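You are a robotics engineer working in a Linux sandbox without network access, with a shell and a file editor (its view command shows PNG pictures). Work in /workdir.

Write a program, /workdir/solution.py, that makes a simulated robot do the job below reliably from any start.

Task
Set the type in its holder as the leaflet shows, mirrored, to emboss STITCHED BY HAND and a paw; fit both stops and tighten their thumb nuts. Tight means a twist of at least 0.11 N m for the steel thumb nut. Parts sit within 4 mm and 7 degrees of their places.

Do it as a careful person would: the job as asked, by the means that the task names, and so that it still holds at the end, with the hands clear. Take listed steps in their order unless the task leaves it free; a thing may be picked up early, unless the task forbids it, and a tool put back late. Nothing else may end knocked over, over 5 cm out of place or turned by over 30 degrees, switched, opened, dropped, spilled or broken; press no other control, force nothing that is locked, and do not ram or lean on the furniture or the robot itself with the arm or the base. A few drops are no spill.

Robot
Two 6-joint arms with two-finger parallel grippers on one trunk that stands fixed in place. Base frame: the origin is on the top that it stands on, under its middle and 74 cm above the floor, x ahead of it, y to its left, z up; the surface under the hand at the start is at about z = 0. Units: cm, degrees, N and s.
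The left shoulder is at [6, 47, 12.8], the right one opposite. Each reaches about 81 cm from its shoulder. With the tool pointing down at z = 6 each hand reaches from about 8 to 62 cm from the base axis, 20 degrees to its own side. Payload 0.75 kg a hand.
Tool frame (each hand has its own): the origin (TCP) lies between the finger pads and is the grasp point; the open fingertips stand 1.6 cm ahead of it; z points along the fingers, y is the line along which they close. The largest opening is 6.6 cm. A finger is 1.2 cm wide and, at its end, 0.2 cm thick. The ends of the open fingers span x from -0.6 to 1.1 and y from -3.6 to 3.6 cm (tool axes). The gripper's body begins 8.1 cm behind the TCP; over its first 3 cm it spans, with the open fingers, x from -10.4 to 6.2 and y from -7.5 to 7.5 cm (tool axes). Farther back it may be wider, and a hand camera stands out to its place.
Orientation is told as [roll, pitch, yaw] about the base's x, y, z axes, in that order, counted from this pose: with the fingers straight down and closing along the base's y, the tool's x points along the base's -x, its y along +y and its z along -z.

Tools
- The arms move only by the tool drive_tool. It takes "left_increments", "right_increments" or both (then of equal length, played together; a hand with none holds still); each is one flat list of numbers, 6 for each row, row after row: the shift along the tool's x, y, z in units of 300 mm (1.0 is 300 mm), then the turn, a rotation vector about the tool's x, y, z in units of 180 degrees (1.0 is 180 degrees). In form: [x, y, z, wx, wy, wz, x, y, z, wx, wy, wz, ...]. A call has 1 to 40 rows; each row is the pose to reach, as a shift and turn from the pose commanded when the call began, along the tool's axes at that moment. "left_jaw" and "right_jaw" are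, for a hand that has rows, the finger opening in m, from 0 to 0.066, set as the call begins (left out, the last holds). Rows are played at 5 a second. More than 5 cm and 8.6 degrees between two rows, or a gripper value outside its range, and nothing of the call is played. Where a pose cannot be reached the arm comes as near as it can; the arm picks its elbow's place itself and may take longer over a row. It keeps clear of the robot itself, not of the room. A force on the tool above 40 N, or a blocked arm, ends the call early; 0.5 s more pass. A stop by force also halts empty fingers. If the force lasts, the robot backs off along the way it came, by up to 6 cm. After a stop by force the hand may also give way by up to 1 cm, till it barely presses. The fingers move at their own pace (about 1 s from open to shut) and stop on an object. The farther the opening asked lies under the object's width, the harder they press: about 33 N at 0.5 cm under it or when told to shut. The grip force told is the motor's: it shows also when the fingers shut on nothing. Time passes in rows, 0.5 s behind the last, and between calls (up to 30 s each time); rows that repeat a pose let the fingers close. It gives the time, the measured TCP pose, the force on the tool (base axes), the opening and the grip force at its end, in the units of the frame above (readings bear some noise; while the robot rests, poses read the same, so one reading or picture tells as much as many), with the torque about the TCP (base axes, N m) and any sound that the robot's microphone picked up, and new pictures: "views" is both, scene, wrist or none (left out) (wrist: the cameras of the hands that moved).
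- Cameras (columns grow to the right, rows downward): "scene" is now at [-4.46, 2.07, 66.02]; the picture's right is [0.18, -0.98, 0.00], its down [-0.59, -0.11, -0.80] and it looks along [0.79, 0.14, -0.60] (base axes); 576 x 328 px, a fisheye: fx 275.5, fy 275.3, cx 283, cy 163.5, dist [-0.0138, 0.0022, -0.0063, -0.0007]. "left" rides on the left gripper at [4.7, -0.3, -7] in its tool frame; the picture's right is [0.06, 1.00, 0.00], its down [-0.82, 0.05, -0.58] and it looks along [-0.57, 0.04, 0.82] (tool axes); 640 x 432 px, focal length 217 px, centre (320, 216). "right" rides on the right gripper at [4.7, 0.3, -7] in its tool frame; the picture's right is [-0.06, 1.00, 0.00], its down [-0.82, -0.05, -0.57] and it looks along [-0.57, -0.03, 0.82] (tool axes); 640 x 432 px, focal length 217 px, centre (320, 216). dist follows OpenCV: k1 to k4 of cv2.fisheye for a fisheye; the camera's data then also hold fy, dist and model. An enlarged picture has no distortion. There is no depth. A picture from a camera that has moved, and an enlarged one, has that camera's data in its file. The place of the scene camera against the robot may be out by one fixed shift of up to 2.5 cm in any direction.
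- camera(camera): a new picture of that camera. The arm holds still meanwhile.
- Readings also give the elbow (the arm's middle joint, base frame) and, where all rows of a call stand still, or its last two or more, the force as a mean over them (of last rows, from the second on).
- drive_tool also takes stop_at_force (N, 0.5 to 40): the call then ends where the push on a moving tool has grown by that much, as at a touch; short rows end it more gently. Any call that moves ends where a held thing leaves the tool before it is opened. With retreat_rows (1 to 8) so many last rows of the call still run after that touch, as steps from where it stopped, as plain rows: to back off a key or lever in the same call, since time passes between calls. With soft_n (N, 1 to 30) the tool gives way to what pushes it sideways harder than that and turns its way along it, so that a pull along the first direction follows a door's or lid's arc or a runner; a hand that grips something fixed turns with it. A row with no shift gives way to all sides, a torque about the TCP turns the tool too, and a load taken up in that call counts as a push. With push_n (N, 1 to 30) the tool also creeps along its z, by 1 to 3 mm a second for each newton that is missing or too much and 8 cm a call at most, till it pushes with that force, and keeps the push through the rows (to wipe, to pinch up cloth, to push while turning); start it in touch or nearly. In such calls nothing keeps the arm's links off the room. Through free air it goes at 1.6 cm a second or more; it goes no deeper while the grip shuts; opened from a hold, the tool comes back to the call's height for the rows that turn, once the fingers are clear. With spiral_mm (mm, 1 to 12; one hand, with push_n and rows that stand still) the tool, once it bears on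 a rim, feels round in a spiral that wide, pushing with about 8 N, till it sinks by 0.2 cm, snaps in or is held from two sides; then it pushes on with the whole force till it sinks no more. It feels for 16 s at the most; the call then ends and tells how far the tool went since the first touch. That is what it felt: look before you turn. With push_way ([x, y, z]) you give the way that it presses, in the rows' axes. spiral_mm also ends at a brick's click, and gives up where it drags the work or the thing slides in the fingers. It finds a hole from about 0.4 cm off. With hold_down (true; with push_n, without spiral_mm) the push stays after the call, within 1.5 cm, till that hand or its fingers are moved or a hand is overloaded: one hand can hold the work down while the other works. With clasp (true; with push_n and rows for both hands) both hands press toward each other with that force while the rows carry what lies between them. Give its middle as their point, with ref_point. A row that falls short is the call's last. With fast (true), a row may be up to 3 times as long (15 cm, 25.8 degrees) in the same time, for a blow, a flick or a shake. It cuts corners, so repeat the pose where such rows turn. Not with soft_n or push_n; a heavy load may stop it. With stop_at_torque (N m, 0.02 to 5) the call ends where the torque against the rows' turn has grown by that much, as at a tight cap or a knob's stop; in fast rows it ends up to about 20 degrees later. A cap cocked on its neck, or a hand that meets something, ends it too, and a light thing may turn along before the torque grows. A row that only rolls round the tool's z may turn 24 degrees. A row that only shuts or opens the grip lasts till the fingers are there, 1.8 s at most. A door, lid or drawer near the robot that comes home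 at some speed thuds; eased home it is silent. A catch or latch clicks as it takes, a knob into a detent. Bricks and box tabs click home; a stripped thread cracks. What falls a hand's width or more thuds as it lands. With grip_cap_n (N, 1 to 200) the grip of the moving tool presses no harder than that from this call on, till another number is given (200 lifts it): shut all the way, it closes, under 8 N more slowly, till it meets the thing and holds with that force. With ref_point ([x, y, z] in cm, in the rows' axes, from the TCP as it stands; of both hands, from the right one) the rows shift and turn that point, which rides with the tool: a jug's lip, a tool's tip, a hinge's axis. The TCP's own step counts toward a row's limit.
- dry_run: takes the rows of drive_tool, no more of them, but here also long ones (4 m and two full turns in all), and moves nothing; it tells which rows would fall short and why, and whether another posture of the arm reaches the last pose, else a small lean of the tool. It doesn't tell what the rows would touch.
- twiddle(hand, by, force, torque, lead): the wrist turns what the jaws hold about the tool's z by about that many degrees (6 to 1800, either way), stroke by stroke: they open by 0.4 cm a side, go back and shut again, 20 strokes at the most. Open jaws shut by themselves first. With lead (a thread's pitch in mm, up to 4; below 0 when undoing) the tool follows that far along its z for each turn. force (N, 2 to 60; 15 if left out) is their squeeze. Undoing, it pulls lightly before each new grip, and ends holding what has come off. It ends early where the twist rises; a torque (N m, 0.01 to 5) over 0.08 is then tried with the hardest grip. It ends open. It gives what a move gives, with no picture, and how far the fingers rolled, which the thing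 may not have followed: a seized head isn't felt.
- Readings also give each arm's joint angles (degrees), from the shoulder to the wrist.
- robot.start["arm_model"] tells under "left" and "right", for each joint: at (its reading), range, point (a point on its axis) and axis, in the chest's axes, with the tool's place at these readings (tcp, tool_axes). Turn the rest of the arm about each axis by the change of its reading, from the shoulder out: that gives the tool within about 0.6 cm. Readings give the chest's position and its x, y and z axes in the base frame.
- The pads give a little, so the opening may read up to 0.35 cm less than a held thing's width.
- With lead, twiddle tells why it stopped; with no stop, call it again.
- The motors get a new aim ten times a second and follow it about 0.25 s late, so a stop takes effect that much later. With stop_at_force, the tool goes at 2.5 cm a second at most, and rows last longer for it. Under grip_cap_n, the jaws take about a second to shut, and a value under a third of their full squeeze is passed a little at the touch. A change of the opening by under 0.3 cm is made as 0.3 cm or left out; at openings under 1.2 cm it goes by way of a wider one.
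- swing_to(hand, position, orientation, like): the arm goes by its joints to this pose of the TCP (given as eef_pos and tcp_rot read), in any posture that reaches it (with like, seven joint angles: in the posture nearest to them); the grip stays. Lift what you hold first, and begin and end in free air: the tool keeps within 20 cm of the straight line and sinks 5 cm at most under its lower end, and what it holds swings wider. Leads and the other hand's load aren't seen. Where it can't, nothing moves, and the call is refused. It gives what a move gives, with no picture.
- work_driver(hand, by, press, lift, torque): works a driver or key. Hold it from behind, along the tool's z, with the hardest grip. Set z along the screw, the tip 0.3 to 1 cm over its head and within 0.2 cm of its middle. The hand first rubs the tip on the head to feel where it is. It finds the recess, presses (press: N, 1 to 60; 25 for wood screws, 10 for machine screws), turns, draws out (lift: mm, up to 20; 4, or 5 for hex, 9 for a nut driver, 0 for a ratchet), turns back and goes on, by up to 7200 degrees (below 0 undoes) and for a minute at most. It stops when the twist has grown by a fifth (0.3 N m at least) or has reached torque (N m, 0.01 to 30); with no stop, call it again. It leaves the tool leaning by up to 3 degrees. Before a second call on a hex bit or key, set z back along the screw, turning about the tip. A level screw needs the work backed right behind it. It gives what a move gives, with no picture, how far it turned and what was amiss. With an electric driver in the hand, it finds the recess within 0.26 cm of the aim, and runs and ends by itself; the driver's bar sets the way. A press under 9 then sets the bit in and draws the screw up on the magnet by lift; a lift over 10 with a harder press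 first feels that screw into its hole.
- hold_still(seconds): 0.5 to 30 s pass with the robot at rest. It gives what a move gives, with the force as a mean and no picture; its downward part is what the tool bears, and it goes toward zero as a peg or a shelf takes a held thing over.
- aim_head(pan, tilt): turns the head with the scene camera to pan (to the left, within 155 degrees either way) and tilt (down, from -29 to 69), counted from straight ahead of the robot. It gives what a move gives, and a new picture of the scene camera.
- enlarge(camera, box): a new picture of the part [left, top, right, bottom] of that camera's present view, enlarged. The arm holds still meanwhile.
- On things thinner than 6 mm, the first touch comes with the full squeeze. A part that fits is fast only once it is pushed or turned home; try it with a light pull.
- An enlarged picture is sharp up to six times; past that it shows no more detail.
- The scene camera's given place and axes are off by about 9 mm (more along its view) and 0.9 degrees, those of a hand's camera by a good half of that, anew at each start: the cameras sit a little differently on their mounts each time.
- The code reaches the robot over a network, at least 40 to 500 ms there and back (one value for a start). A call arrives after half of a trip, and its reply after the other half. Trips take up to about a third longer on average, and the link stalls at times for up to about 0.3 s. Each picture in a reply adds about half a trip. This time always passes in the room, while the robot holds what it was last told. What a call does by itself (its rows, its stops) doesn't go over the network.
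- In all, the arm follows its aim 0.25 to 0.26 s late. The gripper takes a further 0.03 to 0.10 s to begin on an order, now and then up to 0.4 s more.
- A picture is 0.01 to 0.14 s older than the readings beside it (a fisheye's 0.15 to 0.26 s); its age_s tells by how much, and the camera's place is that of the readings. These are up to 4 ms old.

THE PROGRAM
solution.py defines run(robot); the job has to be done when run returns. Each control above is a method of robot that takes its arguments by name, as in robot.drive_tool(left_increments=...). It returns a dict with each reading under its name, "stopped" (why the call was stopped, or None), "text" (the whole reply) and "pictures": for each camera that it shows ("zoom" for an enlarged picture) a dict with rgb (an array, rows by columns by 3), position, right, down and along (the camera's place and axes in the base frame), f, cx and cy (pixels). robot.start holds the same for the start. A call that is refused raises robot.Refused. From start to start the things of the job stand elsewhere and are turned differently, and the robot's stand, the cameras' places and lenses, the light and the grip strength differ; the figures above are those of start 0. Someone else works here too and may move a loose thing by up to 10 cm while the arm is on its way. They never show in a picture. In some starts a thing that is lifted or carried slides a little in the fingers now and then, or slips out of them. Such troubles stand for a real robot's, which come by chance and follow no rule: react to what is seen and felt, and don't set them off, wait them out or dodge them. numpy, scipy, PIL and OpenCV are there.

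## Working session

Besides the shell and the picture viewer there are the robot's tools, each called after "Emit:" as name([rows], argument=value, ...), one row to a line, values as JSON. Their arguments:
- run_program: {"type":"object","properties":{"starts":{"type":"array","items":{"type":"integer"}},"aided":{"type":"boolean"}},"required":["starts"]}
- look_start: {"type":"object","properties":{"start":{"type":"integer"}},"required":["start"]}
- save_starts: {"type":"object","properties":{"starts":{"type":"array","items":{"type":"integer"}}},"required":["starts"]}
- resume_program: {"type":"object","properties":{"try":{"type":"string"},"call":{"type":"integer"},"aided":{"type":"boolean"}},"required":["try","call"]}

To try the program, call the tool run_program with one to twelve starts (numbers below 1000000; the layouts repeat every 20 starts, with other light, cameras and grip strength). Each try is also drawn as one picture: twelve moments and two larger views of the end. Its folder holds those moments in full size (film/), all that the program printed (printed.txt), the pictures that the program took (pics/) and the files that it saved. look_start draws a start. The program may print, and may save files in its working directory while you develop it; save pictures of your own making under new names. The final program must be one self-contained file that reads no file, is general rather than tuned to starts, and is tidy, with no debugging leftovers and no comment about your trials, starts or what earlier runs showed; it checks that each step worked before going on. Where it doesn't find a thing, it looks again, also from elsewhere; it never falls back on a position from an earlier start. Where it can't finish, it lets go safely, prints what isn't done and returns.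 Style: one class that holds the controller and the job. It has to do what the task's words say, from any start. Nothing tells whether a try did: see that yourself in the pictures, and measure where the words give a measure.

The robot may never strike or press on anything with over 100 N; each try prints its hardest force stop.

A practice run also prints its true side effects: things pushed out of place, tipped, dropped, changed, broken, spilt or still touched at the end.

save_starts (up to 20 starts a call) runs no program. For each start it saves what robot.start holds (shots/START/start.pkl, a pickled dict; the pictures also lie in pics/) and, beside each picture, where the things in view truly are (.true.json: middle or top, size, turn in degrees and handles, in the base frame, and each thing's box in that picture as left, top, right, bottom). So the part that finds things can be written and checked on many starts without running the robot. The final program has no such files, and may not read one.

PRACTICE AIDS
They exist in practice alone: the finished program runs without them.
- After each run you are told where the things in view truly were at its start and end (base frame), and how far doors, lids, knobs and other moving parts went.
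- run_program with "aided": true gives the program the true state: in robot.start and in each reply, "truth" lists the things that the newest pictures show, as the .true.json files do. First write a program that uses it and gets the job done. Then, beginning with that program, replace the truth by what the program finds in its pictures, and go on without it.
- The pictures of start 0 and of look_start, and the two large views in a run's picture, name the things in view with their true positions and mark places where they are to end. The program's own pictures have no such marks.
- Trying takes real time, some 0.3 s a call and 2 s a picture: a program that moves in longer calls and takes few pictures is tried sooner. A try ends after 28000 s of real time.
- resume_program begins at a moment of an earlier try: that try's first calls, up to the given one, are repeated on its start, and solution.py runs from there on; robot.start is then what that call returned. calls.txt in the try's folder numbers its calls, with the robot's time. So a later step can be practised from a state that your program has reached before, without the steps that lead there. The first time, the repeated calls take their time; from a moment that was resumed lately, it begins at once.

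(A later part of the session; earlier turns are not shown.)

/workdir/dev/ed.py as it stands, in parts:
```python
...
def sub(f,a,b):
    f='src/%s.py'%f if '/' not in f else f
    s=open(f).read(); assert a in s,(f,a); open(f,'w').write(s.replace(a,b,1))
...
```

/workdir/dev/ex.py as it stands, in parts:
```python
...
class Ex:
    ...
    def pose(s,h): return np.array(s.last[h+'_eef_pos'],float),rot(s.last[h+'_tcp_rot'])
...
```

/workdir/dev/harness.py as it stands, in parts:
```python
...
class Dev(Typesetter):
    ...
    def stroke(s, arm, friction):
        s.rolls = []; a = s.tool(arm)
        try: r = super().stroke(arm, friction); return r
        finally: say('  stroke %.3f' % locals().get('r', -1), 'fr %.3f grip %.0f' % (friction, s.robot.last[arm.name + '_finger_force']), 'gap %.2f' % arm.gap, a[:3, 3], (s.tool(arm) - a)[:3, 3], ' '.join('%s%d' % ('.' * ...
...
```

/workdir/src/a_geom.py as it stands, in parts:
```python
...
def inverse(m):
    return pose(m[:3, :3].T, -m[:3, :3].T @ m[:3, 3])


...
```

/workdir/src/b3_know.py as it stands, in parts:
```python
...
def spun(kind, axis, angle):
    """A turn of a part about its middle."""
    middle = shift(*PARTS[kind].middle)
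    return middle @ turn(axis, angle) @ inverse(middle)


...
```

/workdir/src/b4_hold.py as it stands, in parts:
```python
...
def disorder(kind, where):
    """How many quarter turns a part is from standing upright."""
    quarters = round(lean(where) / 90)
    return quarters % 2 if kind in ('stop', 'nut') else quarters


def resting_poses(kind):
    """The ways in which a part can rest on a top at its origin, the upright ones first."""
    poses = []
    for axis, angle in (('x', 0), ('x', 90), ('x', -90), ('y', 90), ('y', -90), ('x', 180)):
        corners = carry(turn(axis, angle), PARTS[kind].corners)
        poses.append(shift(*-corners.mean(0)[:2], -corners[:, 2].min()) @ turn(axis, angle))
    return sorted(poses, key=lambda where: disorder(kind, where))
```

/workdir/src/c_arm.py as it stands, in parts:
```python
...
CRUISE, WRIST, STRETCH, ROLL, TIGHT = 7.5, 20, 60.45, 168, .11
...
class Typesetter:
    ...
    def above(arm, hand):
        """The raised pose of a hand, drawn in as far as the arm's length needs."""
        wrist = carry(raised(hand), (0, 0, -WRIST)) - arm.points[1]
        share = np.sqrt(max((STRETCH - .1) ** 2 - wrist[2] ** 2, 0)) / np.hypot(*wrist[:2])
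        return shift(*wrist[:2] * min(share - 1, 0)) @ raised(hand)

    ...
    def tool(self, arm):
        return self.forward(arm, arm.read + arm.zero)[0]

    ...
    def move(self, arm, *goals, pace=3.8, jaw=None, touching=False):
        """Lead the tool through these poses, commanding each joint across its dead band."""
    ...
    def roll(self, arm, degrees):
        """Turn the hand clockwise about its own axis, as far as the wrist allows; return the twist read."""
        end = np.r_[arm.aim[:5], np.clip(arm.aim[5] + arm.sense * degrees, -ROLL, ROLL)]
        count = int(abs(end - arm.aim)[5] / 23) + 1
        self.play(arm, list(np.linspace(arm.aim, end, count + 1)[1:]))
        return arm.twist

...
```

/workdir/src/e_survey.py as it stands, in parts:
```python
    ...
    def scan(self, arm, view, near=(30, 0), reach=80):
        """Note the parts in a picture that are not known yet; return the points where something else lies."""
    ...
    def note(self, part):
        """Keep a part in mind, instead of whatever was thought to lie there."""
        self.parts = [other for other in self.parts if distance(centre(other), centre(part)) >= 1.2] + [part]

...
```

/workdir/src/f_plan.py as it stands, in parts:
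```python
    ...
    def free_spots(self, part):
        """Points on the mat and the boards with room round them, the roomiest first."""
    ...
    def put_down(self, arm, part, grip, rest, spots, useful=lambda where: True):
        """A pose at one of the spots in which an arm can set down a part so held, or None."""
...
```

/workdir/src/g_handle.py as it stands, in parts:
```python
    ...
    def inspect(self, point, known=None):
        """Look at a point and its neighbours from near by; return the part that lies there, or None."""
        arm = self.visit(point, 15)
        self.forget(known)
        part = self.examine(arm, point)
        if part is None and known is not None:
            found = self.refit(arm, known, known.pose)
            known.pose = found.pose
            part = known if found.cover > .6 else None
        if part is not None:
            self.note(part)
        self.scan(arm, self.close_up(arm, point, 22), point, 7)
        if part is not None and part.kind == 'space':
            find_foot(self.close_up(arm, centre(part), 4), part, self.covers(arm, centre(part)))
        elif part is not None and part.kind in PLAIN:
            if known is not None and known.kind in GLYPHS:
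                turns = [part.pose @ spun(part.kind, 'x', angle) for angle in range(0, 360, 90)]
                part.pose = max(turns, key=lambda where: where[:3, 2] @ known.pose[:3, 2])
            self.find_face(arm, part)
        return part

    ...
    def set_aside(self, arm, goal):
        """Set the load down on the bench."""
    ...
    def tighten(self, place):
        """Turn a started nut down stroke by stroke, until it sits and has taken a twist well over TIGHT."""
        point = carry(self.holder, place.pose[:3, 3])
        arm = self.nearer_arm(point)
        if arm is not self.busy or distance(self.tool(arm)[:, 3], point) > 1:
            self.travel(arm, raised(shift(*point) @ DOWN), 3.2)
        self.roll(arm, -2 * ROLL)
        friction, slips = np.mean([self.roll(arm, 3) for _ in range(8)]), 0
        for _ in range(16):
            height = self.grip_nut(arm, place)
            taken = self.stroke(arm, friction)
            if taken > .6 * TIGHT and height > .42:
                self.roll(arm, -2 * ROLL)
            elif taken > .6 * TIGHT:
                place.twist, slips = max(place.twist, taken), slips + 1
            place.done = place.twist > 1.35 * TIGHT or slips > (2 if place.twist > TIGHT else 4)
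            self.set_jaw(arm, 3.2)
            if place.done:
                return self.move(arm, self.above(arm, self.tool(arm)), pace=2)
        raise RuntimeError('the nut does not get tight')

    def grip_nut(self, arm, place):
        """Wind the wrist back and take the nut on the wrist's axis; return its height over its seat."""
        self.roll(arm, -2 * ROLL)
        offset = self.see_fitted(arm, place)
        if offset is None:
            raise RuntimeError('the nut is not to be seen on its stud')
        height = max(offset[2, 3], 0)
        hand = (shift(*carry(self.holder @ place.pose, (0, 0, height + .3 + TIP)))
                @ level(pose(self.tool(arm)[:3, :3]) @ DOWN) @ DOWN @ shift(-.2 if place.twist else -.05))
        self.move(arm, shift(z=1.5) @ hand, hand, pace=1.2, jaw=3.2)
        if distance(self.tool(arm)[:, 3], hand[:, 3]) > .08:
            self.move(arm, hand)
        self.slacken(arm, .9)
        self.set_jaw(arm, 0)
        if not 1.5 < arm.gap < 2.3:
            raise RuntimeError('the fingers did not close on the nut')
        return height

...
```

```bash
cd /workdir && cat src/c_arm.py src/d_calibrate.py
```

```text
JOINTS = [0, 1, 3, 4, 5, 6]
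CRUISE, WRIST, STRETCH, ROLL, TIGHT = 7.5, 20, 60.45, 168, .11
STATIONS = ((30.5, 38), (43, 38), (42, 16), (30.5, 16))
FURTHER_STATIONS = ((17, 10), (19, 28), (32, 47), (45, 45), (45, 27), (33, 27), (39, 6), (28, 6))


def raised(hand):
    """A pose of the hand lifted to where a load passes over all the parts."""
    return shift(z=max(CRUISE - hand[2, 3], 0)) @ hand


class Typesetter:
    """The controller of both arms, what their cameras have seen, and the job."""

    def __init__(self, robot):
        self.robot = robot
        self.arms = [self.make_arm('left', 1), self.make_arm('right', -1)]
        self.take(robot.start)
        self.busy = self.arms[0]
        self.holder, self.places, self.ready, self.proofread = None, layout(), False, False
        self.sightings, self.furniture, self.parts, self.leads = [], [], [], []
        self.failed_grips, self.draws, self.setbacks = [], 0, 0
        self.random = np.random.default_rng(0)

    # ------------------------------------------------------------ kinematics

    def make_arm(self, name, side):
        start = self.robot.start
        spec, picture = start['arm_model'][name], start['pictures'][name]
        chest = np.array(start['chest position'])
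        axes = np.array(spec['axis'])[JOINTS]
        camera = Rotation.from_matrix(np.c_[picture['right'], picture['down'], picture['along']])
        return Record(
            name=name, side=side, rest=np.array(spec['at'])[JOINTS],
            limits=np.array(spec['range'])[JOINTS].T,
            points=np.array(spec['point'])[JOINTS] + chest,
            axes=axes / np.linalg.norm(axes, axis=1)[:, None],
            tool=pose(Rotation.from_matrix(np.transpose(spec['tool_axes'])).as_matrix(),
                      spec['tcp'] + chest),
            lens=Record(f=picture['f'], centre=np.array([picture['cx'], picture['cy']]),
                        size=np.array(picture['rgb'].shape[1::-1])),
            mount=inverse(self.read_pose(start, name)) @ pose(camera.as_matrix(), picture['position']),
            sense=np.sign(axes[5] @ spec['tool_axes'][2]),
            zero=np.zeros(6), way=np.ones(6), bias=np.zeros(6), slack=np.ones(6),
            cast=np.zeros(2), aim=None, jaw=6.6, load=None)

    @staticmethod
    def read_pose(reply, name):
        rot = Rotation.from_euler('xyz', reply[name + '_tcp_rot'], degrees=True).as_matrix()
        return pose(rot, reply[name + '_eef_pos']) @ DOWN

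    @staticmethod
    def forward(arm, angles):
        """The tool's pose at these joint angles, and its motion for a degree of each joint."""
        chain, axes, points = np.eye(4), [], []
        for axis, point, angle in zip(arm.axes, arm.points, np.radians(angles - arm.rest)):
            axes.append(chain[:3, :3] @ axis)
            points.append(carry(chain, point))
            rot = cv2.Rodrigues(axis * angle)[0]
            chain = chain @ pose(rot, point - rot @ point)
        tool = chain @ arm.tool
        return tool, np.radians(np.c_[np.cross(axes, tool[:3, 3] - points), axes].T)

    def solve(self, arm, goal, angles):
        """Joint angles near the given ones that bring the tool to the goal, or None."""
        for _ in range(25):
            tool, motion = self.forward(arm, angles)
            miss = np.r_[goal[:3, 3] - tool[:3, 3], untwist(goal @ inverse(tool))[3:]]
            if np.abs(miss).max() < 2e-4:
                return angles
            step = np.linalg.lstsq(motion, miss, rcond=1e-9)[0]
            angles = angles + step * min(1, 20 / np.abs(step).max())
        return None

    def posture(self, arm, goal, margin=0.):
        """The elbow-up joint angles for a pose, or None; a margin of 1 keeps well inside the arm's range."""
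        wrist = carry(goal, (0, 0, -WRIST)) - arm.points[1]
        if not 14 + margin < np.linalg.norm(wrist) < STRETCH - .6 * margin:
            return None
        waist = -arm.side * np.degrees(np.arctan2(wrist[1], wrist[0]))
        roll = waist + arm.side * heading(goal @ DOWN)
        angles = self.solve(arm, goal, np.array([waist, 10, 90, 0, 80, roll]))
        if angles is None:
            return None
        angles[5] = (angles[5] - arm.zero[5] + 180) % 360 - 180 + arm.zero[5]
        room = np.minimum(angles - arm.zero - arm.limits[0], arm.limits[1] - angles + arm.zero)
        return angles if min(*room, angles[4] - 7) > 1 + 7 * margin else None

    @staticmethod
    def above(arm, hand):
        """The raised pose of a hand, drawn in as far as the arm's length needs."""
        wrist = carry(raised(hand), (0, 0, -WRIST)) - arm.points[1]
        share = np.sqrt(max((STRETCH - .1) ** 2 - wrist[2] ** 2, 0)) / np.hypot(*wrist[:2])
        return shift(*wrist[:2] * min(share - 1, 0)) @ raised(hand)

    def nearer_arm(self, point):
        return min(self.arms, key=lambda arm: distance(arm.points[1], point))

    def take(self, reply):
        """Note where a reply says that the arms are."""
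        for arm in self.arms:
            rounded = np.array(reply[arm.name + '_joint angles'])[JOINTS]
            exact = self.solve(arm, self.read_pose(reply, arm.name), rounded)
            arm.read = exact if exact is not None and np.abs(exact - rounded).max() < .5 else rounded
            arm.gap = reply[arm.name + '_finger_gap']
            arm.twist = -self.read_pose(reply, arm.name)[:3, 2] @ reply[arm.name + '_wrist_torque']
        return reply

    def tool(self, arm):
        return self.forward(arm, arm.read + arm.zero)[0]

    # ------------------------------------------------------------ motion

    def lag(self, arm, angles):
        """How far each joint rests from its command: sag under gravity, and friction's dead band."""
        tool = self.forward(arm, angles)[0]
        out = np.linalg.norm((carry(tool, (0, 0, -15)) - arm.points[1])[:2])
        sag = np.array([0, .029 * out, .3, 0, 0, 0])
        band = np.array([.18, .3 + .018 * out, .48, .2, .32, .2])
        return sag + arm.bias - arm.way * band * arm.slack

    def swing(self, arm, angles):
        """Go through free air by an absolute command, after which the commanded pose is known."""
        aim = angles - arm.zero
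        goal = self.forward(arm, aim)[0] @ DOWN
        self.take(self.robot.swing_to(
            hand=arm.name, position=goal[:3, 3].tolist(), like=np.insert(aim, 2, 0).tolist(),
            orientation=Rotation.from_matrix(goal[:3, :3]).as_euler('xyz', degrees=True).tolist()))
        arm.aim, arm.bias = aim, np.zeros(6)

    def line(self, arm, angles, goal, pace):
        """Joint angles, row by row, that ease the tool along a straight line to the goal."""
        end = self.posture(arm, goal)
        if end is None:
            raise RuntimeError('a pose is out of reach')
        start = self.forward(arm, angles)[0]
        length = max(np.linalg.norm(goal[:3, 3] - start[:3, 3]) / pace,
                     np.abs(end - angles).max() / (2 * pace + 2))
        count = int(np.ceil(length + min(length, 1)))
        steps = np.minimum(np.minimum(np.arange(count) + 1, count - np.arange(count)), 2)
        path = []
        for part in np.cumsum(steps)[:-1] / steps.sum():
            guess = angles + part * (end - angles)
            between = self.forward(arm, guess)[0]
            between[:3, 3] = start[:3, 3] + part * (goal[:3, 3] - start[:3, 3])
            exact = self.solve(arm, between, guess)
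            path.append(guess if exact is None else exact)
        return path + [end]

    def move(self, arm, *goals, pace=3.8, jaw=None, touching=False):
        """Lead the tool through these poses, commanding each joint across its dead band."""
        first = last = arm.read + arm.zero
        path = [first]
        for goal in goals:
            path += self.line(arm, path[-1], goal, pace)
        aims = [arm.aim]
        for angles in path[1:]:
            turning = np.abs(angles - last) > .04
            arm.way = np.where(turning, np.sign(angles - last), arm.way)
            last = np.where(turning, angles, last)
            aim = angles - arm.zero - self.lag(arm, angles)
            row = untwist(inverse(self.forward(arm, aims[-1])[0]) @ self.forward(arm, aim)[0])
            pieces = int(max(np.linalg.norm(row[:3]) / 4.8, np.linalg.norm(row[3:]) / .145)) + 1
            aims += list(np.linspace(aims[-1], aim, pieces + 1)[1:])
        self.play(arm, aims[1:], jaw)
        if not touching:
            miss = np.clip(arm.read + arm.zero - path[-1], -.6, .6) * (np.abs(path[-1] - first) > .25)
            arm.bias += .5 * miss
            arm.slack = np.clip(arm.slack - .1 * miss * arm.way, .6, 1.5)

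    def play(self, arm, aims, jaw=None):
        """Send joint commands as rows of the tool; after a stop the command is only roughly known."""
        if jaw is not None:
            arm.jaw = jaw
        for k in range(0, len(aims), 40):
            origin = inverse(self.forward(arm, arm.aim)[0])
            rows = [untwist(origin @ self.forward(arm, aim)[0]) / np.repeat([30, np.pi], 3)
                    for aim in aims[k:k + 40]]
            reply = self.take(self.robot.drive_tool(**{
                arm.name + '_increments': np.ravel(rows).tolist(), arm.name + '_jaw': arm.jaw / 100}))
            if reply['stopped']:
                arm.aim = arm.read.copy()
                raise RuntimeError(reply['stopped'])
            arm.aim = aims[k:k + 40][-1]

    def set_jaw(self, arm, opening):
        self.play(arm, [arm.aim], opening)

    # ------------------------------------------------------------ pictures

    def camera(self, arm):
        return self.tool(arm) @ arm.mount

    def picture(self, arm, middle=None, zoom=1.):
        """A picture of the hand's camera, enlarged round a pixel if one is given."""
        if middle is None or zoom < 1.15:
            taken = self.robot.camera(camera=arm.name)['pictures'][arm.name]
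        else:
            half = arm.lens.size / 2 / min(zoom, 6)
            middle = np.clip(middle, half, arm.lens.size - half)
            taken = self.robot.enlarge(
                camera=arm.name, box=[int(round(v)) for v in (*(middle - half), *(middle + half))])
            taken = taken['pictures']['zoom']
        return Record(rgb=taken['rgb'], f=taken['f'], centre=np.array([taken['cx'], taken['cy']]),
                      camera=self.camera(arm), cast=arm.cast, blurred={})

    def close_up(self, arm, point, span):
        """A picture that shows about `span` cm round a point."""
        local = carry(inverse(self.camera(arm)), point)
        pixels = span * arm.lens.f * np.linalg.norm(local) / local[2] ** 2
        return self.picture(arm, project(arm.lens, local), arm.lens.size[1] / pixels)

    def overlook(self, arm, point, height, yaw=0., back=0.):
        """A reachable tool pose whose camera sees the point from this height, clear of the fingers."""
        inward = (arm.points[1] - point) * [1, 1, 0]
        inward /= np.linalg.norm(inward)
        for extra, aside in product((*range(0, 30, 3), -5, -10), (0, 60, -60)):
            eye = point + [0, 0, height] + (back + extra) * inward
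            hand = turn('z', yaw + aside) @ DOWN
            ray, want = hand[:3, :3] @ [-.17, 0, .985], (point - eye) / np.linalg.norm(point - eye)
            hand = twist(np.r_[0, 0, 0, np.cross(ray, want)]) @ hand
            hand[:3, 3] = eye - hand[:3, :3] @ arm.mount[:3, 3]
            if self.posture(arm, hand, .5) is not None and self.clearance(hand, 6.6) > 1:
                return hand
        raise RuntimeError('there is no way to look at %s' % np.round(point))

    def roll(self, arm, degrees):
        """Turn the hand clockwise about its own axis, as far as the wrist allows; return the twist read."""
        end = np.r_[arm.aim[:5], np.clip(arm.aim[5] + arm.sense * degrees, -ROLL, ROLL)]
        count = int(abs(end - arm.aim)[5] / 23) + 1
        self.play(arm, list(np.linspace(arm.aim, end, count + 1)[1:]))
        return arm.twist

    def slacken(self, arm, sinking=0.):
        """Command the middle of each joint's dead band, or for a sinking hand the edge of the shoulder's."""
        arm.way = np.array([0, sinking, 0, 0, 0, 0])
        self.play(arm, [arm.read - self.lag(arm, arm.read + arm.zero)])

    def regain(self, arm):
        """Rise from wherever a stop has left the hand, and command it absolutely again."""
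        for _ in range(3):
            with suppress(RuntimeError):
                self.move(arm, self.above(arm, shift(z=.5) @ self.tool(arm)), pace=2, touching=True)
                break
        self.swing(arm, arm.read + arm.zero - self.lag(arm, arm.read + arm.zero))

    # ------------------------------------------------------------ calibration

    def calibrate_mount(self, arm):
        """Find where the camera truly sits on the hand from the outlines of the fingers."""
        lever = np.eye(6)
        lever[:3, :3] = lever[3:, 3:] = arm.mount[:3, :3]
        lever[:3, 3:] = np.cross(arm.mount[:3, 3], arm.mount[:3, :3].T).T
        looseness = lever @ np.diag([.5, .5, .7, .01, .01, .01]) ** 2 @ lever.T
        looks = []
        for jaw, zoom, reach in ((6.6, 1, .8), (6.6, 2, .3), (4.2, 3, .2), (2.2, 3, .2), (3.2, 2, .1)):
            if jaw != arm.jaw:
                self.set_jaw(arm, jaw)
                self.take(self.robot.hold_still(seconds=.5))
            view = self.picture(arm, arm.lens.centre, zoom)
            if zoom == 1:
                arm.cast = colour_cast(view.rgb[:len(view.rgb) // 2])
            view.camera, view.rgb = np.eye(4), np.minimum(view.rgb, 110)
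            looks.append((view, finger_model(arm.gap), reach))
        for offset in [np.zeros(3), *np.random.default_rng(0).normal(0, (.4, .4, .7), (40, 3))]:
            hand, prior, covers = shift(*offset) @ inverse(arm.mount), looseness, []
            for view, fingers, reach in looks:
                found = fit(view, fingers, hand, prior, reach=reach, tries=60)
                hand, prior, covers = found.pose, 1.5 * found.cov, covers + [found.cover]
            if np.mean(covers) > .75:
                arm.mount = inverse(hand)
                return
        raise RuntimeError('the %s camera does not make out its fingers' % arm.name)

    def spot_holder(self, arm):
        """Find the holder anywhere in front of the robot, and which way round it lies."""
        x, y = self.random.normal((29, 4 * arm.side), 1)
        self.travel(arm, shift(x, y, 21) @ turn('y', -8) @ DOWN, 6.6)
        evidence = chart([self.picture(arm)], 1.2, lambda red, blue: np.sign(blue + .1))
        evidence[:, int((47 - BENCH[0] + BENCH_HALF[0]) * CHART_SCALE):] = 0
        guess = best_rectangle(evidence, (19, 9.4), range(0, 180, 5))
        guesses = [guess @ turn('z', yaw) @ shift(x) for yaw in (0, 180) for x in (-1.2, 0, 1.2)]
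        if self.ready:
            guesses = [where for where in guesses if where[:3, 0] @ self.holder[:3, 0] > 0] + [self.holder]
        found = search(self.close_up(arm, guess[:3, 3], 24), self.lettered(), guesses,
                       spread(1., 1., 3, 4), self.in_hand(arm), 1.5, 150)
        if found.cover < .35:
            raise RuntimeError('the holder is not to be seen')
        self.holder = level(found.pose)

    def sight(self, sighting, doubt):
        """Measure the holder in a kept picture, starting from the present calibration."""
        arm, view = sighting.arm, sighting.view
        hand = self.forward(arm, sighting.read + arm.zero)[0]
        view.camera = hand @ arm.mount
        found = search(view, HOLDER, [self.holder @ shift(doubt * x) for x in (-1.2, 0, 1.2)],
                       doubt ** 2 * spread(1., 1., 3, 4), [(finger_model(6.6), hand)], 1.5 * doubt, 100)
        sighting.seen = inverse(view.camera) @ found.pose
        error = 4 * found.cov + spread(.06, .06, .12, .12)
        sighting.weight = np.linalg.cholesky(np.linalg.inv(error)).T * (found.cover > .4)

    def adjust_zeros(self):
        """Find the joints' zero errors that best explain all sightings of the holder."""
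        def misses(x):
            zeros, holder = {'left': x[:6], 'right': x[6:12]}, shift(*x[12:14]) @ turn('z', x[14])
            out = [x[:12] / np.tile([1.2, .6, .6, 2.5, 1.5, 2.5], 2)]
            for s in self.sightings:
                camera = self.forward(s.arm, s.read + zeros[s.arm.name])[0] @ s.arm.mount
                out.append(s.weight @ untwist(inverse(camera @ s.seen) @ holder))
            return np.concatenate(out)

        x = np.r_[self.arms[0].zero, self.arms[1].zero, self.holder[:2, 3], heading(self.holder)]
        result = least_squares(misses, x, loss='soft_l1', f_scale=2, max_nfev=15)
        self.arms[0].zero, self.arms[1].zero = result.x[:6], result.x[6:12]
        self.holder = shift(*result.x[12:14]) @ turn('z', result.x[14])

    def calibrate_joints(self, arm):
        """Look at the holder from all round to learn by how much the joints' readings are off."""
        views = ((26, 0, 0), (18, -60, 0), (18, 60, 0), (17, 0, 14), (30, 40, 18), (17, -40, 9))
        sightings = []
        for (height, yaw, back), doubt in zip(views, (1, 1, .7, .4, .4, .4)):
            self.move(arm, self.overlook(arm, self.holder[:3, 3] + [0, 0, 1], height, yaw, back))
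            sightings.append(Record(arm=arm, read=arm.read, view=self.close_up(arm, self.holder[:3, 3], 21)))
            self.sight(sightings[-1], doubt)
            self.sightings.append(sightings[-1])
            self.adjust_zeros()
        for doubt in (.4, .25):
            for sighting in sightings:
                self.sight(sighting, doubt)
            self.adjust_zeros()
```

```bash
cd /workdir && cat src/_head.py src/a_geom.py; cat dev/build.py dev/harness.py
```

```text
"""Set STITCHED / BY HAND and a paw in the type holder, fit both stops and tighten their nuts.

Lengths are in cm and angles in degrees. A pose is a 4 x 4 matrix. A part's own frame has its
origin on its foot and z up; set in the holder, its x points to the end wall and y up the letters.
"""
from contextlib import suppress
from functools import lru_cache
from itertools import product
from types import SimpleNamespace as Record

import cv2
import numpy as np
from scipy.optimize import least_squares
from scipy.spatial import ConvexHull
from scipy.spatial.transform import Rotation


# ---------------------------------------------------------------- rigid motions

def pose(rot=None, at=(0, 0, 0)):
    m = np.eye(4)
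    if rot is not None:
        m[:3, :3] = rot
    m[:3, 3] = at
    return m


def shift(x=0., y=0., z=0.):
    return pose(at=(x, y, z))


def twist(v):
    """The pose given by a shift and a rotation vector in radians."""
    return pose(cv2.Rodrigues(np.array(v[3:], float))[0], v[:3])


def untwist(m):
    return np.r_[m[:3, 3], Rotation.from_matrix(m[:3, :3]).as_rotvec()]


def turn(axis, degrees):
    return twist(np.eye(6)[3 + 'xyz'.index(axis)] * np.radians(degrees))


def inverse(m):
    return pose(m[:3, :3].T, -m[:3, :3].T @ m[:3, 3])


def carry(m, points):
    return np.asarray(points) @ m[:3, :3].T + m[:3, 3]


def heading(m):
    return np.degrees(np.arctan2(m[1, 0] - m[0, 1], m[0, 0] + m[1, 1]))


def level(m, height=0.):
    """The pose that stands upright at this height, with the same place and heading."""
    return shift(*m[:2, 3], height) @ turn('z', heading(m))


def lean(m):
    return np.degrees(np.arccos(np.clip(m[2, 2], -1, 1)))


def spread(xy, z, tilt, yaw, where=np.eye(4)):
    """Covariance of a pose in its own axes, from deviations in the bench's axes."""
    axes = np.kron(np.eye(2), where[:3, :3])
    return axes.T @ np.diag(np.r_[xy, xy, z, np.radians([tilt, tilt, yaw])] ** 2) @ axes


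def box(xs, ys, zs):
    return [(x, y, z) for x in xs for y in ys for z in zs]


def ring(x, y, z, radius, count=24):
    angles = np.arange(count) * 2 * np.pi / count
    return [(x + radius * np.cos(a), y + radius * np.sin(a), z) for a in angles]


DOWN = turn('y', 180)


# ---------------------------------------------------------------- edge models

def model(bodies, outlines=()):
    """Convex bodies, and closed lines on level faces, as short edges with their two faces."""
    edges, hulls = [], []
    for body in bodies:
        hull = ConvexHull(body)
        planes = hull.equations
        hulls.append(np.unique(planes.round(6), axis=0))
        for i, (triangle, others) in enumerate(zip(hull.simplices, hull.neighbors)):
            for k, j in enumerate(others):
                if j > i and planes[i, :3] @ planes[j, :3] < .9999:
                    sharp = planes[i, :3] @ planes[j, :3] < .87
                    edges.append((*hull.points[np.delete(triangle, k)], planes[[i, j]], sharp))
    for line, up in outlines:
        line = np.array(line, float)
        faces = np.array([[0, 0, up, -up * line[0, 2]]] * 2)
        edges += [(a, b, faces, True) for a, b in zip(line, np.roll(line, -1, 0))]
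    pieces = []
    for a, b, faces, sharp in edges:
        n = int(np.ceil(np.linalg.norm(b - a) / .8))
        pieces += [(a + (b - a) * k / n, (b - a) / n, faces, sharp) for k in range(n)]
    start, run, faces, sharp = map(np.array, zip(*pieces))
    corners = np.vstack(bodies)
    return Record(start=start, run=run, faces=faces, sharp=sharp, hulls=hulls, bodies=bodies, corners=corners,
                  middle=(corners.min(0) + corners.max(0)) / 2, size=np.ptp(corners, axis=0))


def project(view, points):
    """Pixels of points given in the camera's frame."""
    return points[..., :2] / points[..., 2:] * view.f + view.centre


def hidden(points, eye, hulls):
    """Which points have one of the convex bodies between them and the eye."""
    covered = np.zeros(len(points), bool)
    for planes in hulls:
        near = points @ planes[:, :3].T + planes[:, 3] + .004
        far = planes[:, :3] @ eye + planes[:, 3] + .004
        cut = near / np.where(near == far, 1e-9, near - far)
        enter = np.where((near > 0) & (far <= 0), cut, 0).max(1)
        leave = np.where((near <= 0) & (far > 0), cut, 1).min(1)
        covered |= (enter < leave) & ~((near > 0) & (far > 0)).any(1)
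    return covered


def visible_edges(view, shape, where, covers=(), step=10):
    """Points along the edges in sight: place in the model, pixel, direction, length in pixels."""
    seen = inverse(view.camera) @ where
    eye = inverse(seen)[:3, 3]
    front = shape.faces[..., :3] @ eye + shape.faces[..., 3] > 0
    ends = carry(seen, [shape.start, shape.start + shape.run])
    use = (front.any(1) != front.all(1)) | (front.all(1) & shape.sharp)
    use &= ends[..., 2].min(0) > 1.5
    a, b = project(view, ends[:, use])
    length = np.linalg.norm(b - a, axis=1) + 1e-9
    count = np.clip(np.round(length / step), 1, 30).astype(int)
    edge = np.repeat(np.arange(len(count)), count)
    part = (np.arange(len(edge)) - (np.cumsum(count) - count)[edge] + .5) / count[edge]
    points = shape.start[use][edge] + part[:, None] * shape.run[use][edge]
    pixels = project(view, carry(seen, points))
    keep = ((pixels > 3) & (pixels < np.array(view.rgb.shape[1::-1]) - 3)).all(1)
    keep[keep] = ~hidden(points[keep], eye, shape.hulls)
    for other, place in covers:
        into = inverse(place) @ where
        keep[keep] = ~hidden(carry(into, points[keep]), carry(into, eye), other.hulls)
    edge = edge[keep]
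    return points[keep], pixels[keep], ((b - a) / length[:, None])[edge], (length / count)[edge]


def edge_peaks(view, pixels, along, length, reach, blur):
    """The five strongest steps in colour across each edge point: offsets and strengths."""
    if blur not in view.blurred:
        view.blurred[blur] = cv2.GaussianBlur(np.log(view.rgb + np.float32(25)), (0, 0), blur)
    across = along[:, ::-1] * [-1, 1]
    grid = (pixels[:, None, None] - .5
            + np.arange(-reach - 1, reach + 2)[:, None, None] * across[:, None, None]
            + np.linspace(-.35, .35, 3)[:, None] * (along * length[:, None])[:, None, None])
    grid = grid.reshape(len(pixels), -1, 2).astype(np.float32)
    tone = cv2.remap(view.blurred[blur], grid, None, cv2.INTER_LINEAR, None, cv2.BORDER_REPLICATE)
    tone = tone.reshape(len(pixels), -1, 3, 3).mean(2)
    slope = (tone[:, 2:] - tone[:, :-2]) / 2
    slope = np.sqrt(slope.mean(2) ** 2 + 3 * slope.var(2)) * blur
    a, b, c = slope[:, :-2], slope[:, 1:-1], slope[:, 2:]
    peak = np.where((b > a) & (b >= c), b, 0)
    best = np.argsort(-peak, 1)[:, :5]
    a, b, c, peak = (np.take_along_axis(v, best, 1) for v in (a, b, c, peak))
    offset = best + 1 - reach + np.clip((a - c) / (2 * (a - 2 * b + c) - 1e-9), -.5, .5)
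    return offset, peak ** 2 / (peak ** 2 + .02 ** 2), across


def fit(view, shape, guess, prior, covers=(), reach=.4, tries=24):
    """Lay a model's edges on those of a picture, searching `reach` cm round the guess."""
    stiffness = np.linalg.inv(prior)
    where, found = guess, Record(pose=guess, cover=0., support=0., cov=prior, count=0)
    random, widest = np.random.default_rng(0), None
    for stage in range(3):
        points, pixels, along, length = visible_edges(view, shape, where, covers)
        if len(points) < 8:
            break
        seen = inverse(view.camera) @ where
        local = carry(seen, points)
        widest = widest or np.clip(reach * view.f / np.median(local[:, 2]), 5, 70)
        window = int(widest * (4 / widest) ** (stage / 2) + .5)
        sharpness = max(1., window / 7)
        offset, strength, across = edge_peaks(
            view, pixels, along, length, window, max(1, int(sharpness / 2)))
        pull = np.c_[across, -(across * local[:, :2]).sum(1) / local[:, 2]]
        pull = (pull * view.f / local[:, 2:]) @ seen[:3, :3]
        pull = np.c_[pull, np.cross(points, pull)]
        share = np.minimum(length / 10, 1) / 3
        moved = untwist(inverse(guess) @ where)
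        scatter = np.linalg.inv(stiffness + pull.T @ pull / len(pull) / (window / 2.5) ** 2)
        moves = random.normal(size=(tries // (1 + 2 * stage) + 1, 6)) @ np.linalg.cholesky(scatter).T
        moves[0] = 0
        outer = (pull[:, :, None] * pull[:, None]).reshape(-1, 36)
        for sigma in [*np.geomspace(max(window / 3, sharpness), sharpness, 7), sharpness]:
            miss = offset - (moves @ pull.T)[..., None]
            match = strength * np.exp(-miss ** 2 / (2 * sigma ** 2))
            total = match.sum(2)
            weight = share * total / (total + .3) / sigma ** 2
            normal = (weight @ outer).reshape(-1, 6, 6) + stiffness
            drive = (weight * (match * miss).sum(2) / (total + 1e-9)) @ pull
            moves += np.linalg.solve(normal, (drive - (moves + moved) @ stiffness)[..., None])[..., 0]
        match = match.max(2)
        strain = (((moves + moved) @ stiffness) * (moves + moved)).sum(1)
        k = np.argmax(np.log1p(match / .3) @ share - strain / 2)
        where = where @ twist(moves[k])
        found = Record(pose=where, cover=match[k] @ share / share.sum(), support=match[k] @ share,
                       cov=np.linalg.inv(normal[k]), count=len(points))
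    return found


def search(view, shape, guesses, prior, covers=(), reach=.4, tries=24):
    """The best of the fits from several guesses."""
    return max((fit(view, shape, guess, prior, covers, reach, tries) for guess in guesses),
               key=lambda found: found.cover)


def rectify(view, plane, half, scale):
    """The picture as it falls on a pose's x-y plane, `half` cm each way, `scale` pixels a cm."""
    seen = inverse(view.camera) @ plane
    size = np.round(2 * scale * np.array(half)).astype(int)
    lens = np.array([[view.f, 0, view.centre[0] - .5], [0, view.f, view.centre[1] - .5], [0, 0, 1]])
    grid = np.array([[1, 0, (1 - size[0]) / 2], [0, 1, (1 - size[1]) / 2], [0, 0, scale]])
    fine = int(np.clip(view.f / seen[2, 3] / scale + .5, 1, 5))
    finer = np.array([[1, 0, (1 - fine) / 2], [0, 1, (1 - fine) / 2], [0, 0, fine]])
    flat = cv2.warpPerspective(view.rgb, lens @ seen[:3, [0, 1, 3]] @ grid @ finer,
                               tuple(size * fine), flags=cv2.INTER_LINEAR | cv2.WARP_INVERSE_MAP)
    return cv2.resize(flat, tuple(size), interpolation=cv2.INTER_AREA)


def on_plane(view, pixels, height):
    """Where the rays through these pixels meet a level plane."""
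    pixels = np.atleast_2d(pixels)
    rays = np.c_[(pixels - view.centre) / view.f, np.ones(len(pixels))] @ view.camera[:3, :3].T
    eye = view.camera[:3, 3]
    return eye + rays * (height - eye[2]) / np.minimum(rays[:, 2:], -1e-3)


def depth(shape, where, points):
    """How far the nearest of the points lies outside a model; below zero it is inside."""
    local = carry(inverse(where), points)
    return min((local @ planes[:, :3].T + planes[:, 3]).max(1).min() for planes in shape.hulls)


def separation(a, where_a, b, where_b):
    """How far two models are apart at least; below zero they may overlap."""
    def beyond(corners, planes):
        return (corners @ planes[:, :3].T + planes[:, 3]).min(0).max()

    into = inverse(where_b) @ where_a
    mine = [(carry(into, body), planes) for body, planes in zip(a.bodies, a.hulls)]
    theirs = [(carry(inverse(into), body), planes) for body, planes in zip(b.bodies, b.hulls)]
    return min(max(beyond(one[0], other[1]), beyond(other[0], one[1])) for one, other in product(mine, theirs))


def distance(a, b):
    """The distance between two points as seen from above."""
    return np.hypot(a[0] - b[0], a[1] - b[1])


def around(things, point, reach):
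    """Those of the things, each a model with its pose, that may come within reach of a point."""
    return [(shape, where) for shape, where in things
            if distance(carry(where, shape.middle), point) < reach + np.linalg.norm(shape.size) / 2]
import sys
parts='_head a_geom b_models b2_see b3_know b4_hold c_arm d_calibrate e_survey f_plan g_handle h_job'.split()
s=''.join(open('/workdir/src/%s.py'%p).read() for p in parts)
if len(sys.argv)>1 and sys.argv[1]=='final':
    s+='\n\ndef run(robot):\n    Typesetter(robot).run()\n'
else:
    s+='\n\nOPT=dict(%s)\n'%','.join(sys.argv[1:])+open('/workdir/dev/harness.py').read()
compile(s,'solution.py','exec')
open('/workdir/solution.py','w').write(s)

import pickle, time, traceback, sys, glob
np.set_printoptions(precision=2, suppress=True, linewidth=200)
class Proxy:
    def __init__(s, robot): s.r = robot; s.start = robot.start; s.n = 0; s.clock = 0; s.Refused = robot.Refused; s.last = robot.start; s.seen = None
    def __getattr__(s, name):
        def call(**kw):
            s.n += 1
            r = getattr(s.r, name)(**kw); s.clock = r.get('clock', s.clock)
            if 'left_force' in r: s.last = r
            if r.get('stopped'): say('STOP', name, r['stopped'][:90])
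            if 'sound' in r['text'] or 'heard' in r['text']: say('SOUND', [l for l in r['text'].split('\n') if 'sound' in l or 'heard' in l])
            s.seen = r.get('truth')
            return r
        return call
D = None
def say(*a, loud=False):
    line = '%4d %5.0f ' % (D.robot.n, D.robot.clock) + ' '.join(str(x) for x in a)
    open('trace.txt', 'a').write(line + '\n')
    if loud: sys.stdout.write(line[:100] + '\n')
def print(*a): say(*a, loud=True)
def p6(m):
    v = untwist(m); return np.r_[v[:3], np.degrees(v[3:])]
NAMED = {**PARTS, 'holder': HOLDER, 'leaflet': LEAFLET, 'board': BOARD}
def named(shape): return next((k for k, v in NAMED.items() if v is shape), 'holder' if len(shape.hulls) == 7 else 'fingers')
_fit, _recognise = fit, recognise
def fit(view, shape, guess, prior, covers=(), reach=.4, tries=24):
    f = _fit(view, shape, guess, prior, covers, reach, tries)
    if hasattr(view, 'entry') and named(shape) not in ('fingers', 'board'):
        view.entry['fits'].append((named(shape), guess, f.pose, f.cover))
        view.entry.update(covers=[(named(k), w) for k, w in covers], prior=prior)
    D.lastfit = f; return f
def recognise(view, point, grounds, covers):
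    r = _recognise(view, point, grounds, covers)
    view.entry.update(point=point, grounds=grounds, covers=[(named(k), w) for k, w in covers], best=r and dict(r.__dict__), fits=[]); return r
class Dev(Typesetter):
    def __init__(s, robot):
        global D; D = s
        s.log = []; s.chunk = 0; s.robot = Proxy(robot)
        if OPT.get('resume'):
            run, call = OPT['resume']
            s.__dict__.update(pickle.load(open(glob.glob('/workdir/runs/' + run)[0] + '/state_%d.pkl' % call, 'rb'))); s.robot.n = call
            s.furniture = [(NAMED[k], w) for k, w in s.furniture]
        else: super().__init__(s.robot)
    def prepare(s):
        super().prepare(); say('parts', ' '.join('%s:%.2f%s' % (p.kind, p.score, '' if lean(p.pose) < 5 else '@%d' % lean(p.pose)) for p in s.parts), 'leads', len(s.leads))
        only = OPT.get('only')
        if isinstance(only, dict): only = next((v for k, v in only.items() if distance(k, s.holder[:, 3]) < .7), None)
        if only:
            for i, p in enumerate(s.places): p.done = i not in only
    def advance(s, place):
        d = {k: v for k, v in s.__dict__.items() if k not in ('log', 'chunk', 'robot', 'sightings', 'lastfit')}
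        d['furniture'] = [(named(k), w) for k, w in s.furniture]; d['sightings'] = []
        pickle.dump(d, open('state_%d.pkl' % s.robot.n, 'wb')); say('== advance', place.kind)
        if len(s.log) > 100: s.dump()
        super().advance(place)
    def picture(s, arm, middle=None, zoom=1.):
        v = super().picture(arm, middle, zoom); fr = sys._getframe(1); tags = []
        while len(tags) < 3:
            if fr.f_code.co_name not in ('close_up', 'picture', '<listcomp>', *tags): tags.append(fr.f_code.co_name)
            fr = fr.f_back
        v.entry = dict(tag=tags[0], by=tags[1], n=s.robot.n, jpg=cv2.imencode('.jpg', v.rgb, [1, 93])[1], f=v.f, centre=v.centre, camera=v.camera, arm=arm.name, cast=arm.cast, read=arm.read, gap=arm.gap, tool=s.tool(arm), fits=[], truth=s.robot.seen, holder=s.holder, load=arm.load and dict(arm.load.__dict__))
        s.log.append(v.entry); return v
    def move(s, arm, *goals, **kw):
        super().move(arm, *goals, **kw); miss = (s.tool(arm) - goals[-1])[:3, 3]
        if kw.get('touching') and abs(miss).max() > .35: say('  touch: miss', miss, 'F', s.robot.last[arm.name + '_force'])
    def examine(s, arm, point):
        p = super().examine(arm, point); s.log[-1].update(result=p and dict(p.__dict__))
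        say('  examine', point, p and '%s %.2f lean %d rests %d %s' % (p.kind, p.score, lean(p.pose), p.rests, centre(p))); return p
    def inspect(s, point, known=None):
        p = super().inspect(point, known); say(' inspect', known.kind if known else point, '->', p and '%s %.2f lean %d %s' % (p.kind, p.score, lean(p.pose), centre(p))); return p
    def plan(s, part, place):
        t = time.process_time(); p = super().plan(part, place)
        say(' plan', p.arm.name, 'tilt %.0f' % (180 - lean(p.pose @ p.grip)), 'room %.2f open %.1f' % (p.room, p.opening), 'goal', None if p.goal is None else '%s lean %d' % (p.goal[:3, 3], lean(p.goal)), 'cpu %.1f' % (time.process_time() - t)); return p
    def see_load(s, arm):
        g = arm.load.grip; super().see_load(arm); d = p6(g @ inverse(arm.load.grip))
        if abs(d[:3]).max() > .15 or abs(d[3:]).max() > 2.5 or s.lastfit.cover < .6: say('  load', d, 'c%.2f gap %.2f' % (s.lastfit.cover, arm.gap))
    def see_holder(s, arm):
        h = s.holder; super().see_holder(arm); d = p6(inverse(h) @ s.holder)
        if abs(d[:3]).max() > .3 or abs(d[3:]).max() > 1.2 or s.lastfit.cover < .5: say('  holder', d, 'c%.2f' % s.lastfit.cover, 'z %.2f lean %.1f' % (s.holder[2, 3], lean(s.holder)))
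    def see_fitted(s, arm, place):
        o = super().see_fitted(arm, place); say(' fitted', place.kind, None if o is None else p6(o), 'c%.2f' % s.lastfit.cover); return o
    def roll(s, arm, degrees):
        t = super().roll(arm, degrees); s.rolls = getattr(s, 'rolls', []) + [(degrees, t, arm.gap)]; return t
    def stroke(s, arm, friction):
        s.rolls = []; a = s.tool(arm)
        try: r = super().stroke(arm, friction); return r
        finally: say('  stroke %.3f' % locals().get('r', -1), 'fr %.3f grip %.0f' % (friction, s.robot.last[arm.name + '_finger_force']), 'gap %.2f' % arm.gap, a[:3, 3], (s.tool(arm) - a)[:3, 3], ' '.join('%s%d' % ('.' * (d < 5), round(100 * t)) for d, t, g in s.rolls))
    def persist(s, step, times=3):
        def logged():
            try: step()
            except (ValueError, IndexError, cv2.error): say(traceback.format_exc()); raise
        return super().persist(logged, times)
    def draw_holder(s):
        h = s.holder; super().draw_holder(); say('drawn', (s.holder - h)[:2, 3], round(heading(s.holder) - heading(h), 1))
    def gauge(s, arm, place):
        o = super().gauge(arm, place); say('  gauge', place.kind, o); return o
    def spot_holder(s, arm):
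        h = s.holder; super().spot_holder(arm); say('  spot', s.holder[:2, 3], round(heading(s.holder)), '' if h is None else p6(inverse(h) @ s.holder))
    def review(s):
        w = super().review(); say('review wrong', [p.kind for p in w]); return w
    def look_round(s, point):
        super().look_round(point); say(' look_round', point, 'leads', len(s.leads))
    def dump(s):
        pickle.dump(s.log, open('log_%02d.pkl' % s.chunk, 'wb')); s.chunk += 1; s.log = []
    def lettered(s):
        return HOLDER if OPT.get('only') else super().lettered()
    def run(s):
        if OPT.get('probe'): exec(open('/workdir/dev/probe.py').read(), {**globals(), 's': s})
        else: super().run()
def run(robot):
    t0 = time.time(); d = Dev(robot)
    try: d.run()
    except Exception: say(traceback.format_exc()); sys.stdout.write(traceback.format_exc()[-600:])
    finally: d.dump(); say('real', round(time.time() - t0), 'cpu', round(time.process_time()), 'done', sum(p.done for p in d.places), 'twist %.2f %.2f' % (d.places[-2].twist, d.places[-1].twist), loud=True)
```

```bash
cd /workdir && cp -r src src_bak6 && cat dev/ed.py && cat > dev/e1.py <<'EOF'
from ed import *
sub('g_handle', """        friction, slips = np.mean([self.roll(arm, 3) for _ in range(8)]), 0
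        for _ in range(16):
            height = self.grip_nut(arm, place)
            taken = self.stroke(arm, friction)
""", """        friction, slips, idle = np.mean([self.roll(arm, 3) for _ in range(8)]), 0, []
        for _ in range(16):
            height = self.grip_nut(arm, place)
            if len(idle) > 4 and max(idle[-5:]) - height < .2:
                return self.take_off(arm, place, height < .3)
            taken = self.stroke(arm, friction)
            idle = idle + [height] if taken < .6 * TIGHT else []
""")
sub('g_handle', """    def grip_nut(self, arm, place):""", """    def take_off(self, arm, place, inverted):
        \"\"\"Lay aside a nut that spins without catching; one that has slid down the stud is the wrong way up.\"\"\"
        part = Record(kind='nut', pose=self.holder @ place.found @ spun('nut', 'x', 180 * inverted))
        grip = inverse(part.pose) @ self.tool(arm)
        goal = self.put_down(arm, part, grip, resting_poses('nut')[-1 if inverted else 0], self.free_spots(part))
        if goal is None:
            raise RuntimeError('there is no room to lay the nut aside')
        arm.load, place.found = Record(kind='nut', grip=grip, origin=goal @ grip), None
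        self.move(arm, self.above(arm, self.tool(arm)), pace=.8)
        self.set_aside(arm, goal)
        raise RuntimeError('the nut does not catch on its stud')

    def grip_nut(self, arm, place):""")
sub('g_handle', """        if part is not None:
            self.note(part)
        self.scan(""", """        if part is not None:
            if known is not None and part.kind == known.kind == 'nut' and part.pose[:3, 2] @ known.pose[:3, 2] < 0:
                part.pose = part.pose @ spun('nut', 'x', 180)
            self.note(part)
        self.scan(""")
sub('b4_hold', "quarters % 2 if kind in ('stop', 'nut') else quarters", "quarters % 2 if kind == 'stop' else quarters")
EOF
cd dev && python e1.py && cd .. && grep -n "advance\|Setback" runs/019_start41/trace.txt | tail -30
```

```text
import os,re
os.chdir('/workdir')
def sub(f,a,b):
    f='src/%s.py'%f if '/' not in f else f
    s=open(f).read(); assert a in s,(f,a); open(f,'w').write(s.replace(a,b,1))
def put(f,text):
    """replace (or append) each def in text, by name"""
    f='src/%s.py'%f; s=open(f).read(); text=text.strip('\n')+'\n'
    ind=re.match(r' *',text).group(0)
    for chunk in re.split(r'\n+(?=%sdef )'%ind,text):
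        name=re.match(r' *def (\w+)',chunk).group(1); chunk=chunk.rstrip('\n')+'\n'
        m=re.search(r'^%sdef %s\(.*\n(?:(?:%s .*)?\n)*'%(ind,name,ind),s,re.M)
        if m:
            old=m.group(0); tail=old[len(old.rstrip('\n'))+1:]
            s=s[:m.start()]+chunk+tail+s[m.end():]
        else: s=s.rstrip('\n')+'\n'+('\n' if ind else '\n\n')+chunk
    open(f,'w').write(s)
def drop(f,name):
    f='src/%s.py'%f; s=open(f).read()
    m=re.search(r'^( *)def %s\(.*\n(?:(?:\1 .*)?\n)*'%name,s,re.M); assert m,name
    open(f,'w').write(s[:m.start()]+s[m.end():])
458:1382  1642 == advance nut
461:1385  1645 == advance nut
464:1389  1650 == advance nut
467:1392  1652 == advance nut
470:1395  1654 == advance nut
481:1438  1700 == advance nut
485:1447  1719 Setback: the fingers did not close on the nut
509:1501  1760 == advance nut
512:1505  1767 == advance nut
515:1508  1771 == advance nut
518:1511  1774 == advance nut
521:1515  1779 == advance nut
524:1518  1782 == advance nut
527:1521  1784 == advance nut
530:1524  1788 == advance nut
552:1578  1839 == advance nut
558:1596  1877 == advance nut
562:1612  1902 == advance nut
566:1628  1930 == advance nut
577:1663  1981 == advance nut
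610:2046  2393 Setback: the nut does not get tight
635:2102  2433 == advance nut
668:2495  2859 Setback: the nut does not get tight
693:2551  2898 == advance nut
726:2986  3363 Setback: the nut does not get tight
751:3042  3402 == advance nut
784:3440  3832 Setback: the nut does not get tight
809:3496  3871 == advance nut
842:3898  4304 Setback: the nut does not get tight
866:3952  4342 == advance nut
```

```bash
cd /workdir && ls runs | tail -30; du -sh runs; sed -n '/^ 6[6-9][0-9] /,/^ 7[6-9][0-9] /p' runs/019_start49/trace.txt | head -60
```

```text
012_start39
013_start19
013_start6
014_start19
016_start0
016_start19
016_start2
016_start5
016_start6
016_start7
017_start0
017_start2
017_start7
018_start45
018_start53
018_start55
018_start7
019_start41
019_start43
019_start44
019_start48
019_start49
019_start50
019_start51
019_start52
019_start54
019_start56
019_start57
019_start58
020_start41
1.1G	runs
 660   720  fitted S [ 0.07  0.03  0.05 -0.22 -0.06  0.02] c0.79
 662   720  fitted T [ 0.04 -0.    0.07  0.16  0.32  0.05] c0.65
 664   720  fitted I [ 0.05 -0.04  0.06 -0.03  0.1   0.11] c0.60
 666   720  fitted T [0.05 0.02 0.1  0.11 0.49 0.05] c0.63
 669   722  fitted C [0.03 0.05 0.12 0.18 0.16 0.21] c0.69
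 671   722  fitted H [-0.01 -0.06  0.08  0.01 -0.08  0.13] c0.77
 673   722  fitted E [-0.01 -0.02  0.07 -0.47 -0.43 -0.28] c0.78
 677   729  fitted D [ 0.09 -0.05  0.13 -0.07  0.12 -0.07] c0.80
 681   736  fitted B [ 0.02  0.04  0.1  -0.12 -0.21 -0.03] c0.83
 683   736  fitted Y [ 0.06  0.02  0.12 -0.34 -0.04  0.19] c0.80
 685   736  fitted space [ 0.03  0.02  0.02 -0.4   0.05  0.3 ] c0.96
 685   736 review wrong []
 685   736 == advance H
 687   740   examine [ 48.96 -38.87   1.04] 1.6 0.93 lean 78 rests 0 [ 49.21 -38.87   1.16]
 694   761  inspect 1.6 -> 1.6 0.93 lean 168 [ 49.21 -38.87   1.16]
 694   761  plan right tilt 30 room 0.36 open 2.8 goal [ 37.23 -26.     1.8 ] lean 90 cpu 0.2
 696   765 Setback: the 1.6 is not where it was
 702   772   spot [35.77  1.53] -149 [ 0.07 -0.06  0.03 -0.13  0.04 -0.32]
 704   777  look_round [ 49.3  -39.06   3.86] leads 6
 707   780  fitted S [ 0.08  0.01  0.01 -0.48 -0.03  0.02] c0.79
 709   780  fitted T [ 0.04 -0.    0.06  0.22  0.37  0.05] c0.66
 711   780  fitted I [ 0.05 -0.05  0.04  0.1   0.17 -0.02] c0.60
 713   780  fitted T [ 0.08 -0.01  0.12 -0.21  0.38  0.06] c0.61
 716   782  fitted C [-0.01  0.04  0.11  0.49  0.21  0.21] c0.68
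 718   782  fitted H [ 0.01 -0.05  0.08  0.16 -0.15  0.14] c0.76
 720   782  fitted E [ 0.01 -0.02  0.07 -0.39 -0.38 -0.29] c0.78
 724   790  fitted D [ 0.06 -0.04  0.11 -0.04  0.08 -0.05] c0.79
 728   796  fitted B [ 0.06  0.01  0.13 -0.79 -0.1  -0.07] c0.83
 730   796  fitted Y [ 0.04  0.03  0.13 -0.21 -0.02  0.28] c0.81
 732   796  fitted space [ 0.02  0.03  0.05 -0.42  0.05  0.28] c0.96
 732   796 review wrong []
 732   796 == advance H
 734   799   examine [ 35.62 -14.8    1.18] 1.6 0.97 lean 88 rests 1 [ 35.72 -14.61   1.12]
 737   803  inspect 1.6 -> D 1.13 lean 89 [ 35.63 -14.53   1.05]
 737   803  plan right tilt 43 room 0.21 open 2.4 goal [ 40. -14.   0.] lean 0 cpu 0.7
 751   822 == advance H
 753   826   examine [ 46.01 -34.8    1.9 ] 1.6 0.93 lean 90 rests 1 [ 45.93 -34.76   1.82]
 756   829  inspect 1.6 -> H 1.12 lean 90 [ 45.93 -34.7    1.76]
 756   829  plan right tilt 43 room 0.36 open 2.8 goal [ 40.  -30.    0.8] lean 0 cpu 0.2
 764   843 STOP drive_tool stopped in row 6 (right hand): the held thing left the tool; the commanded pose is now the
```

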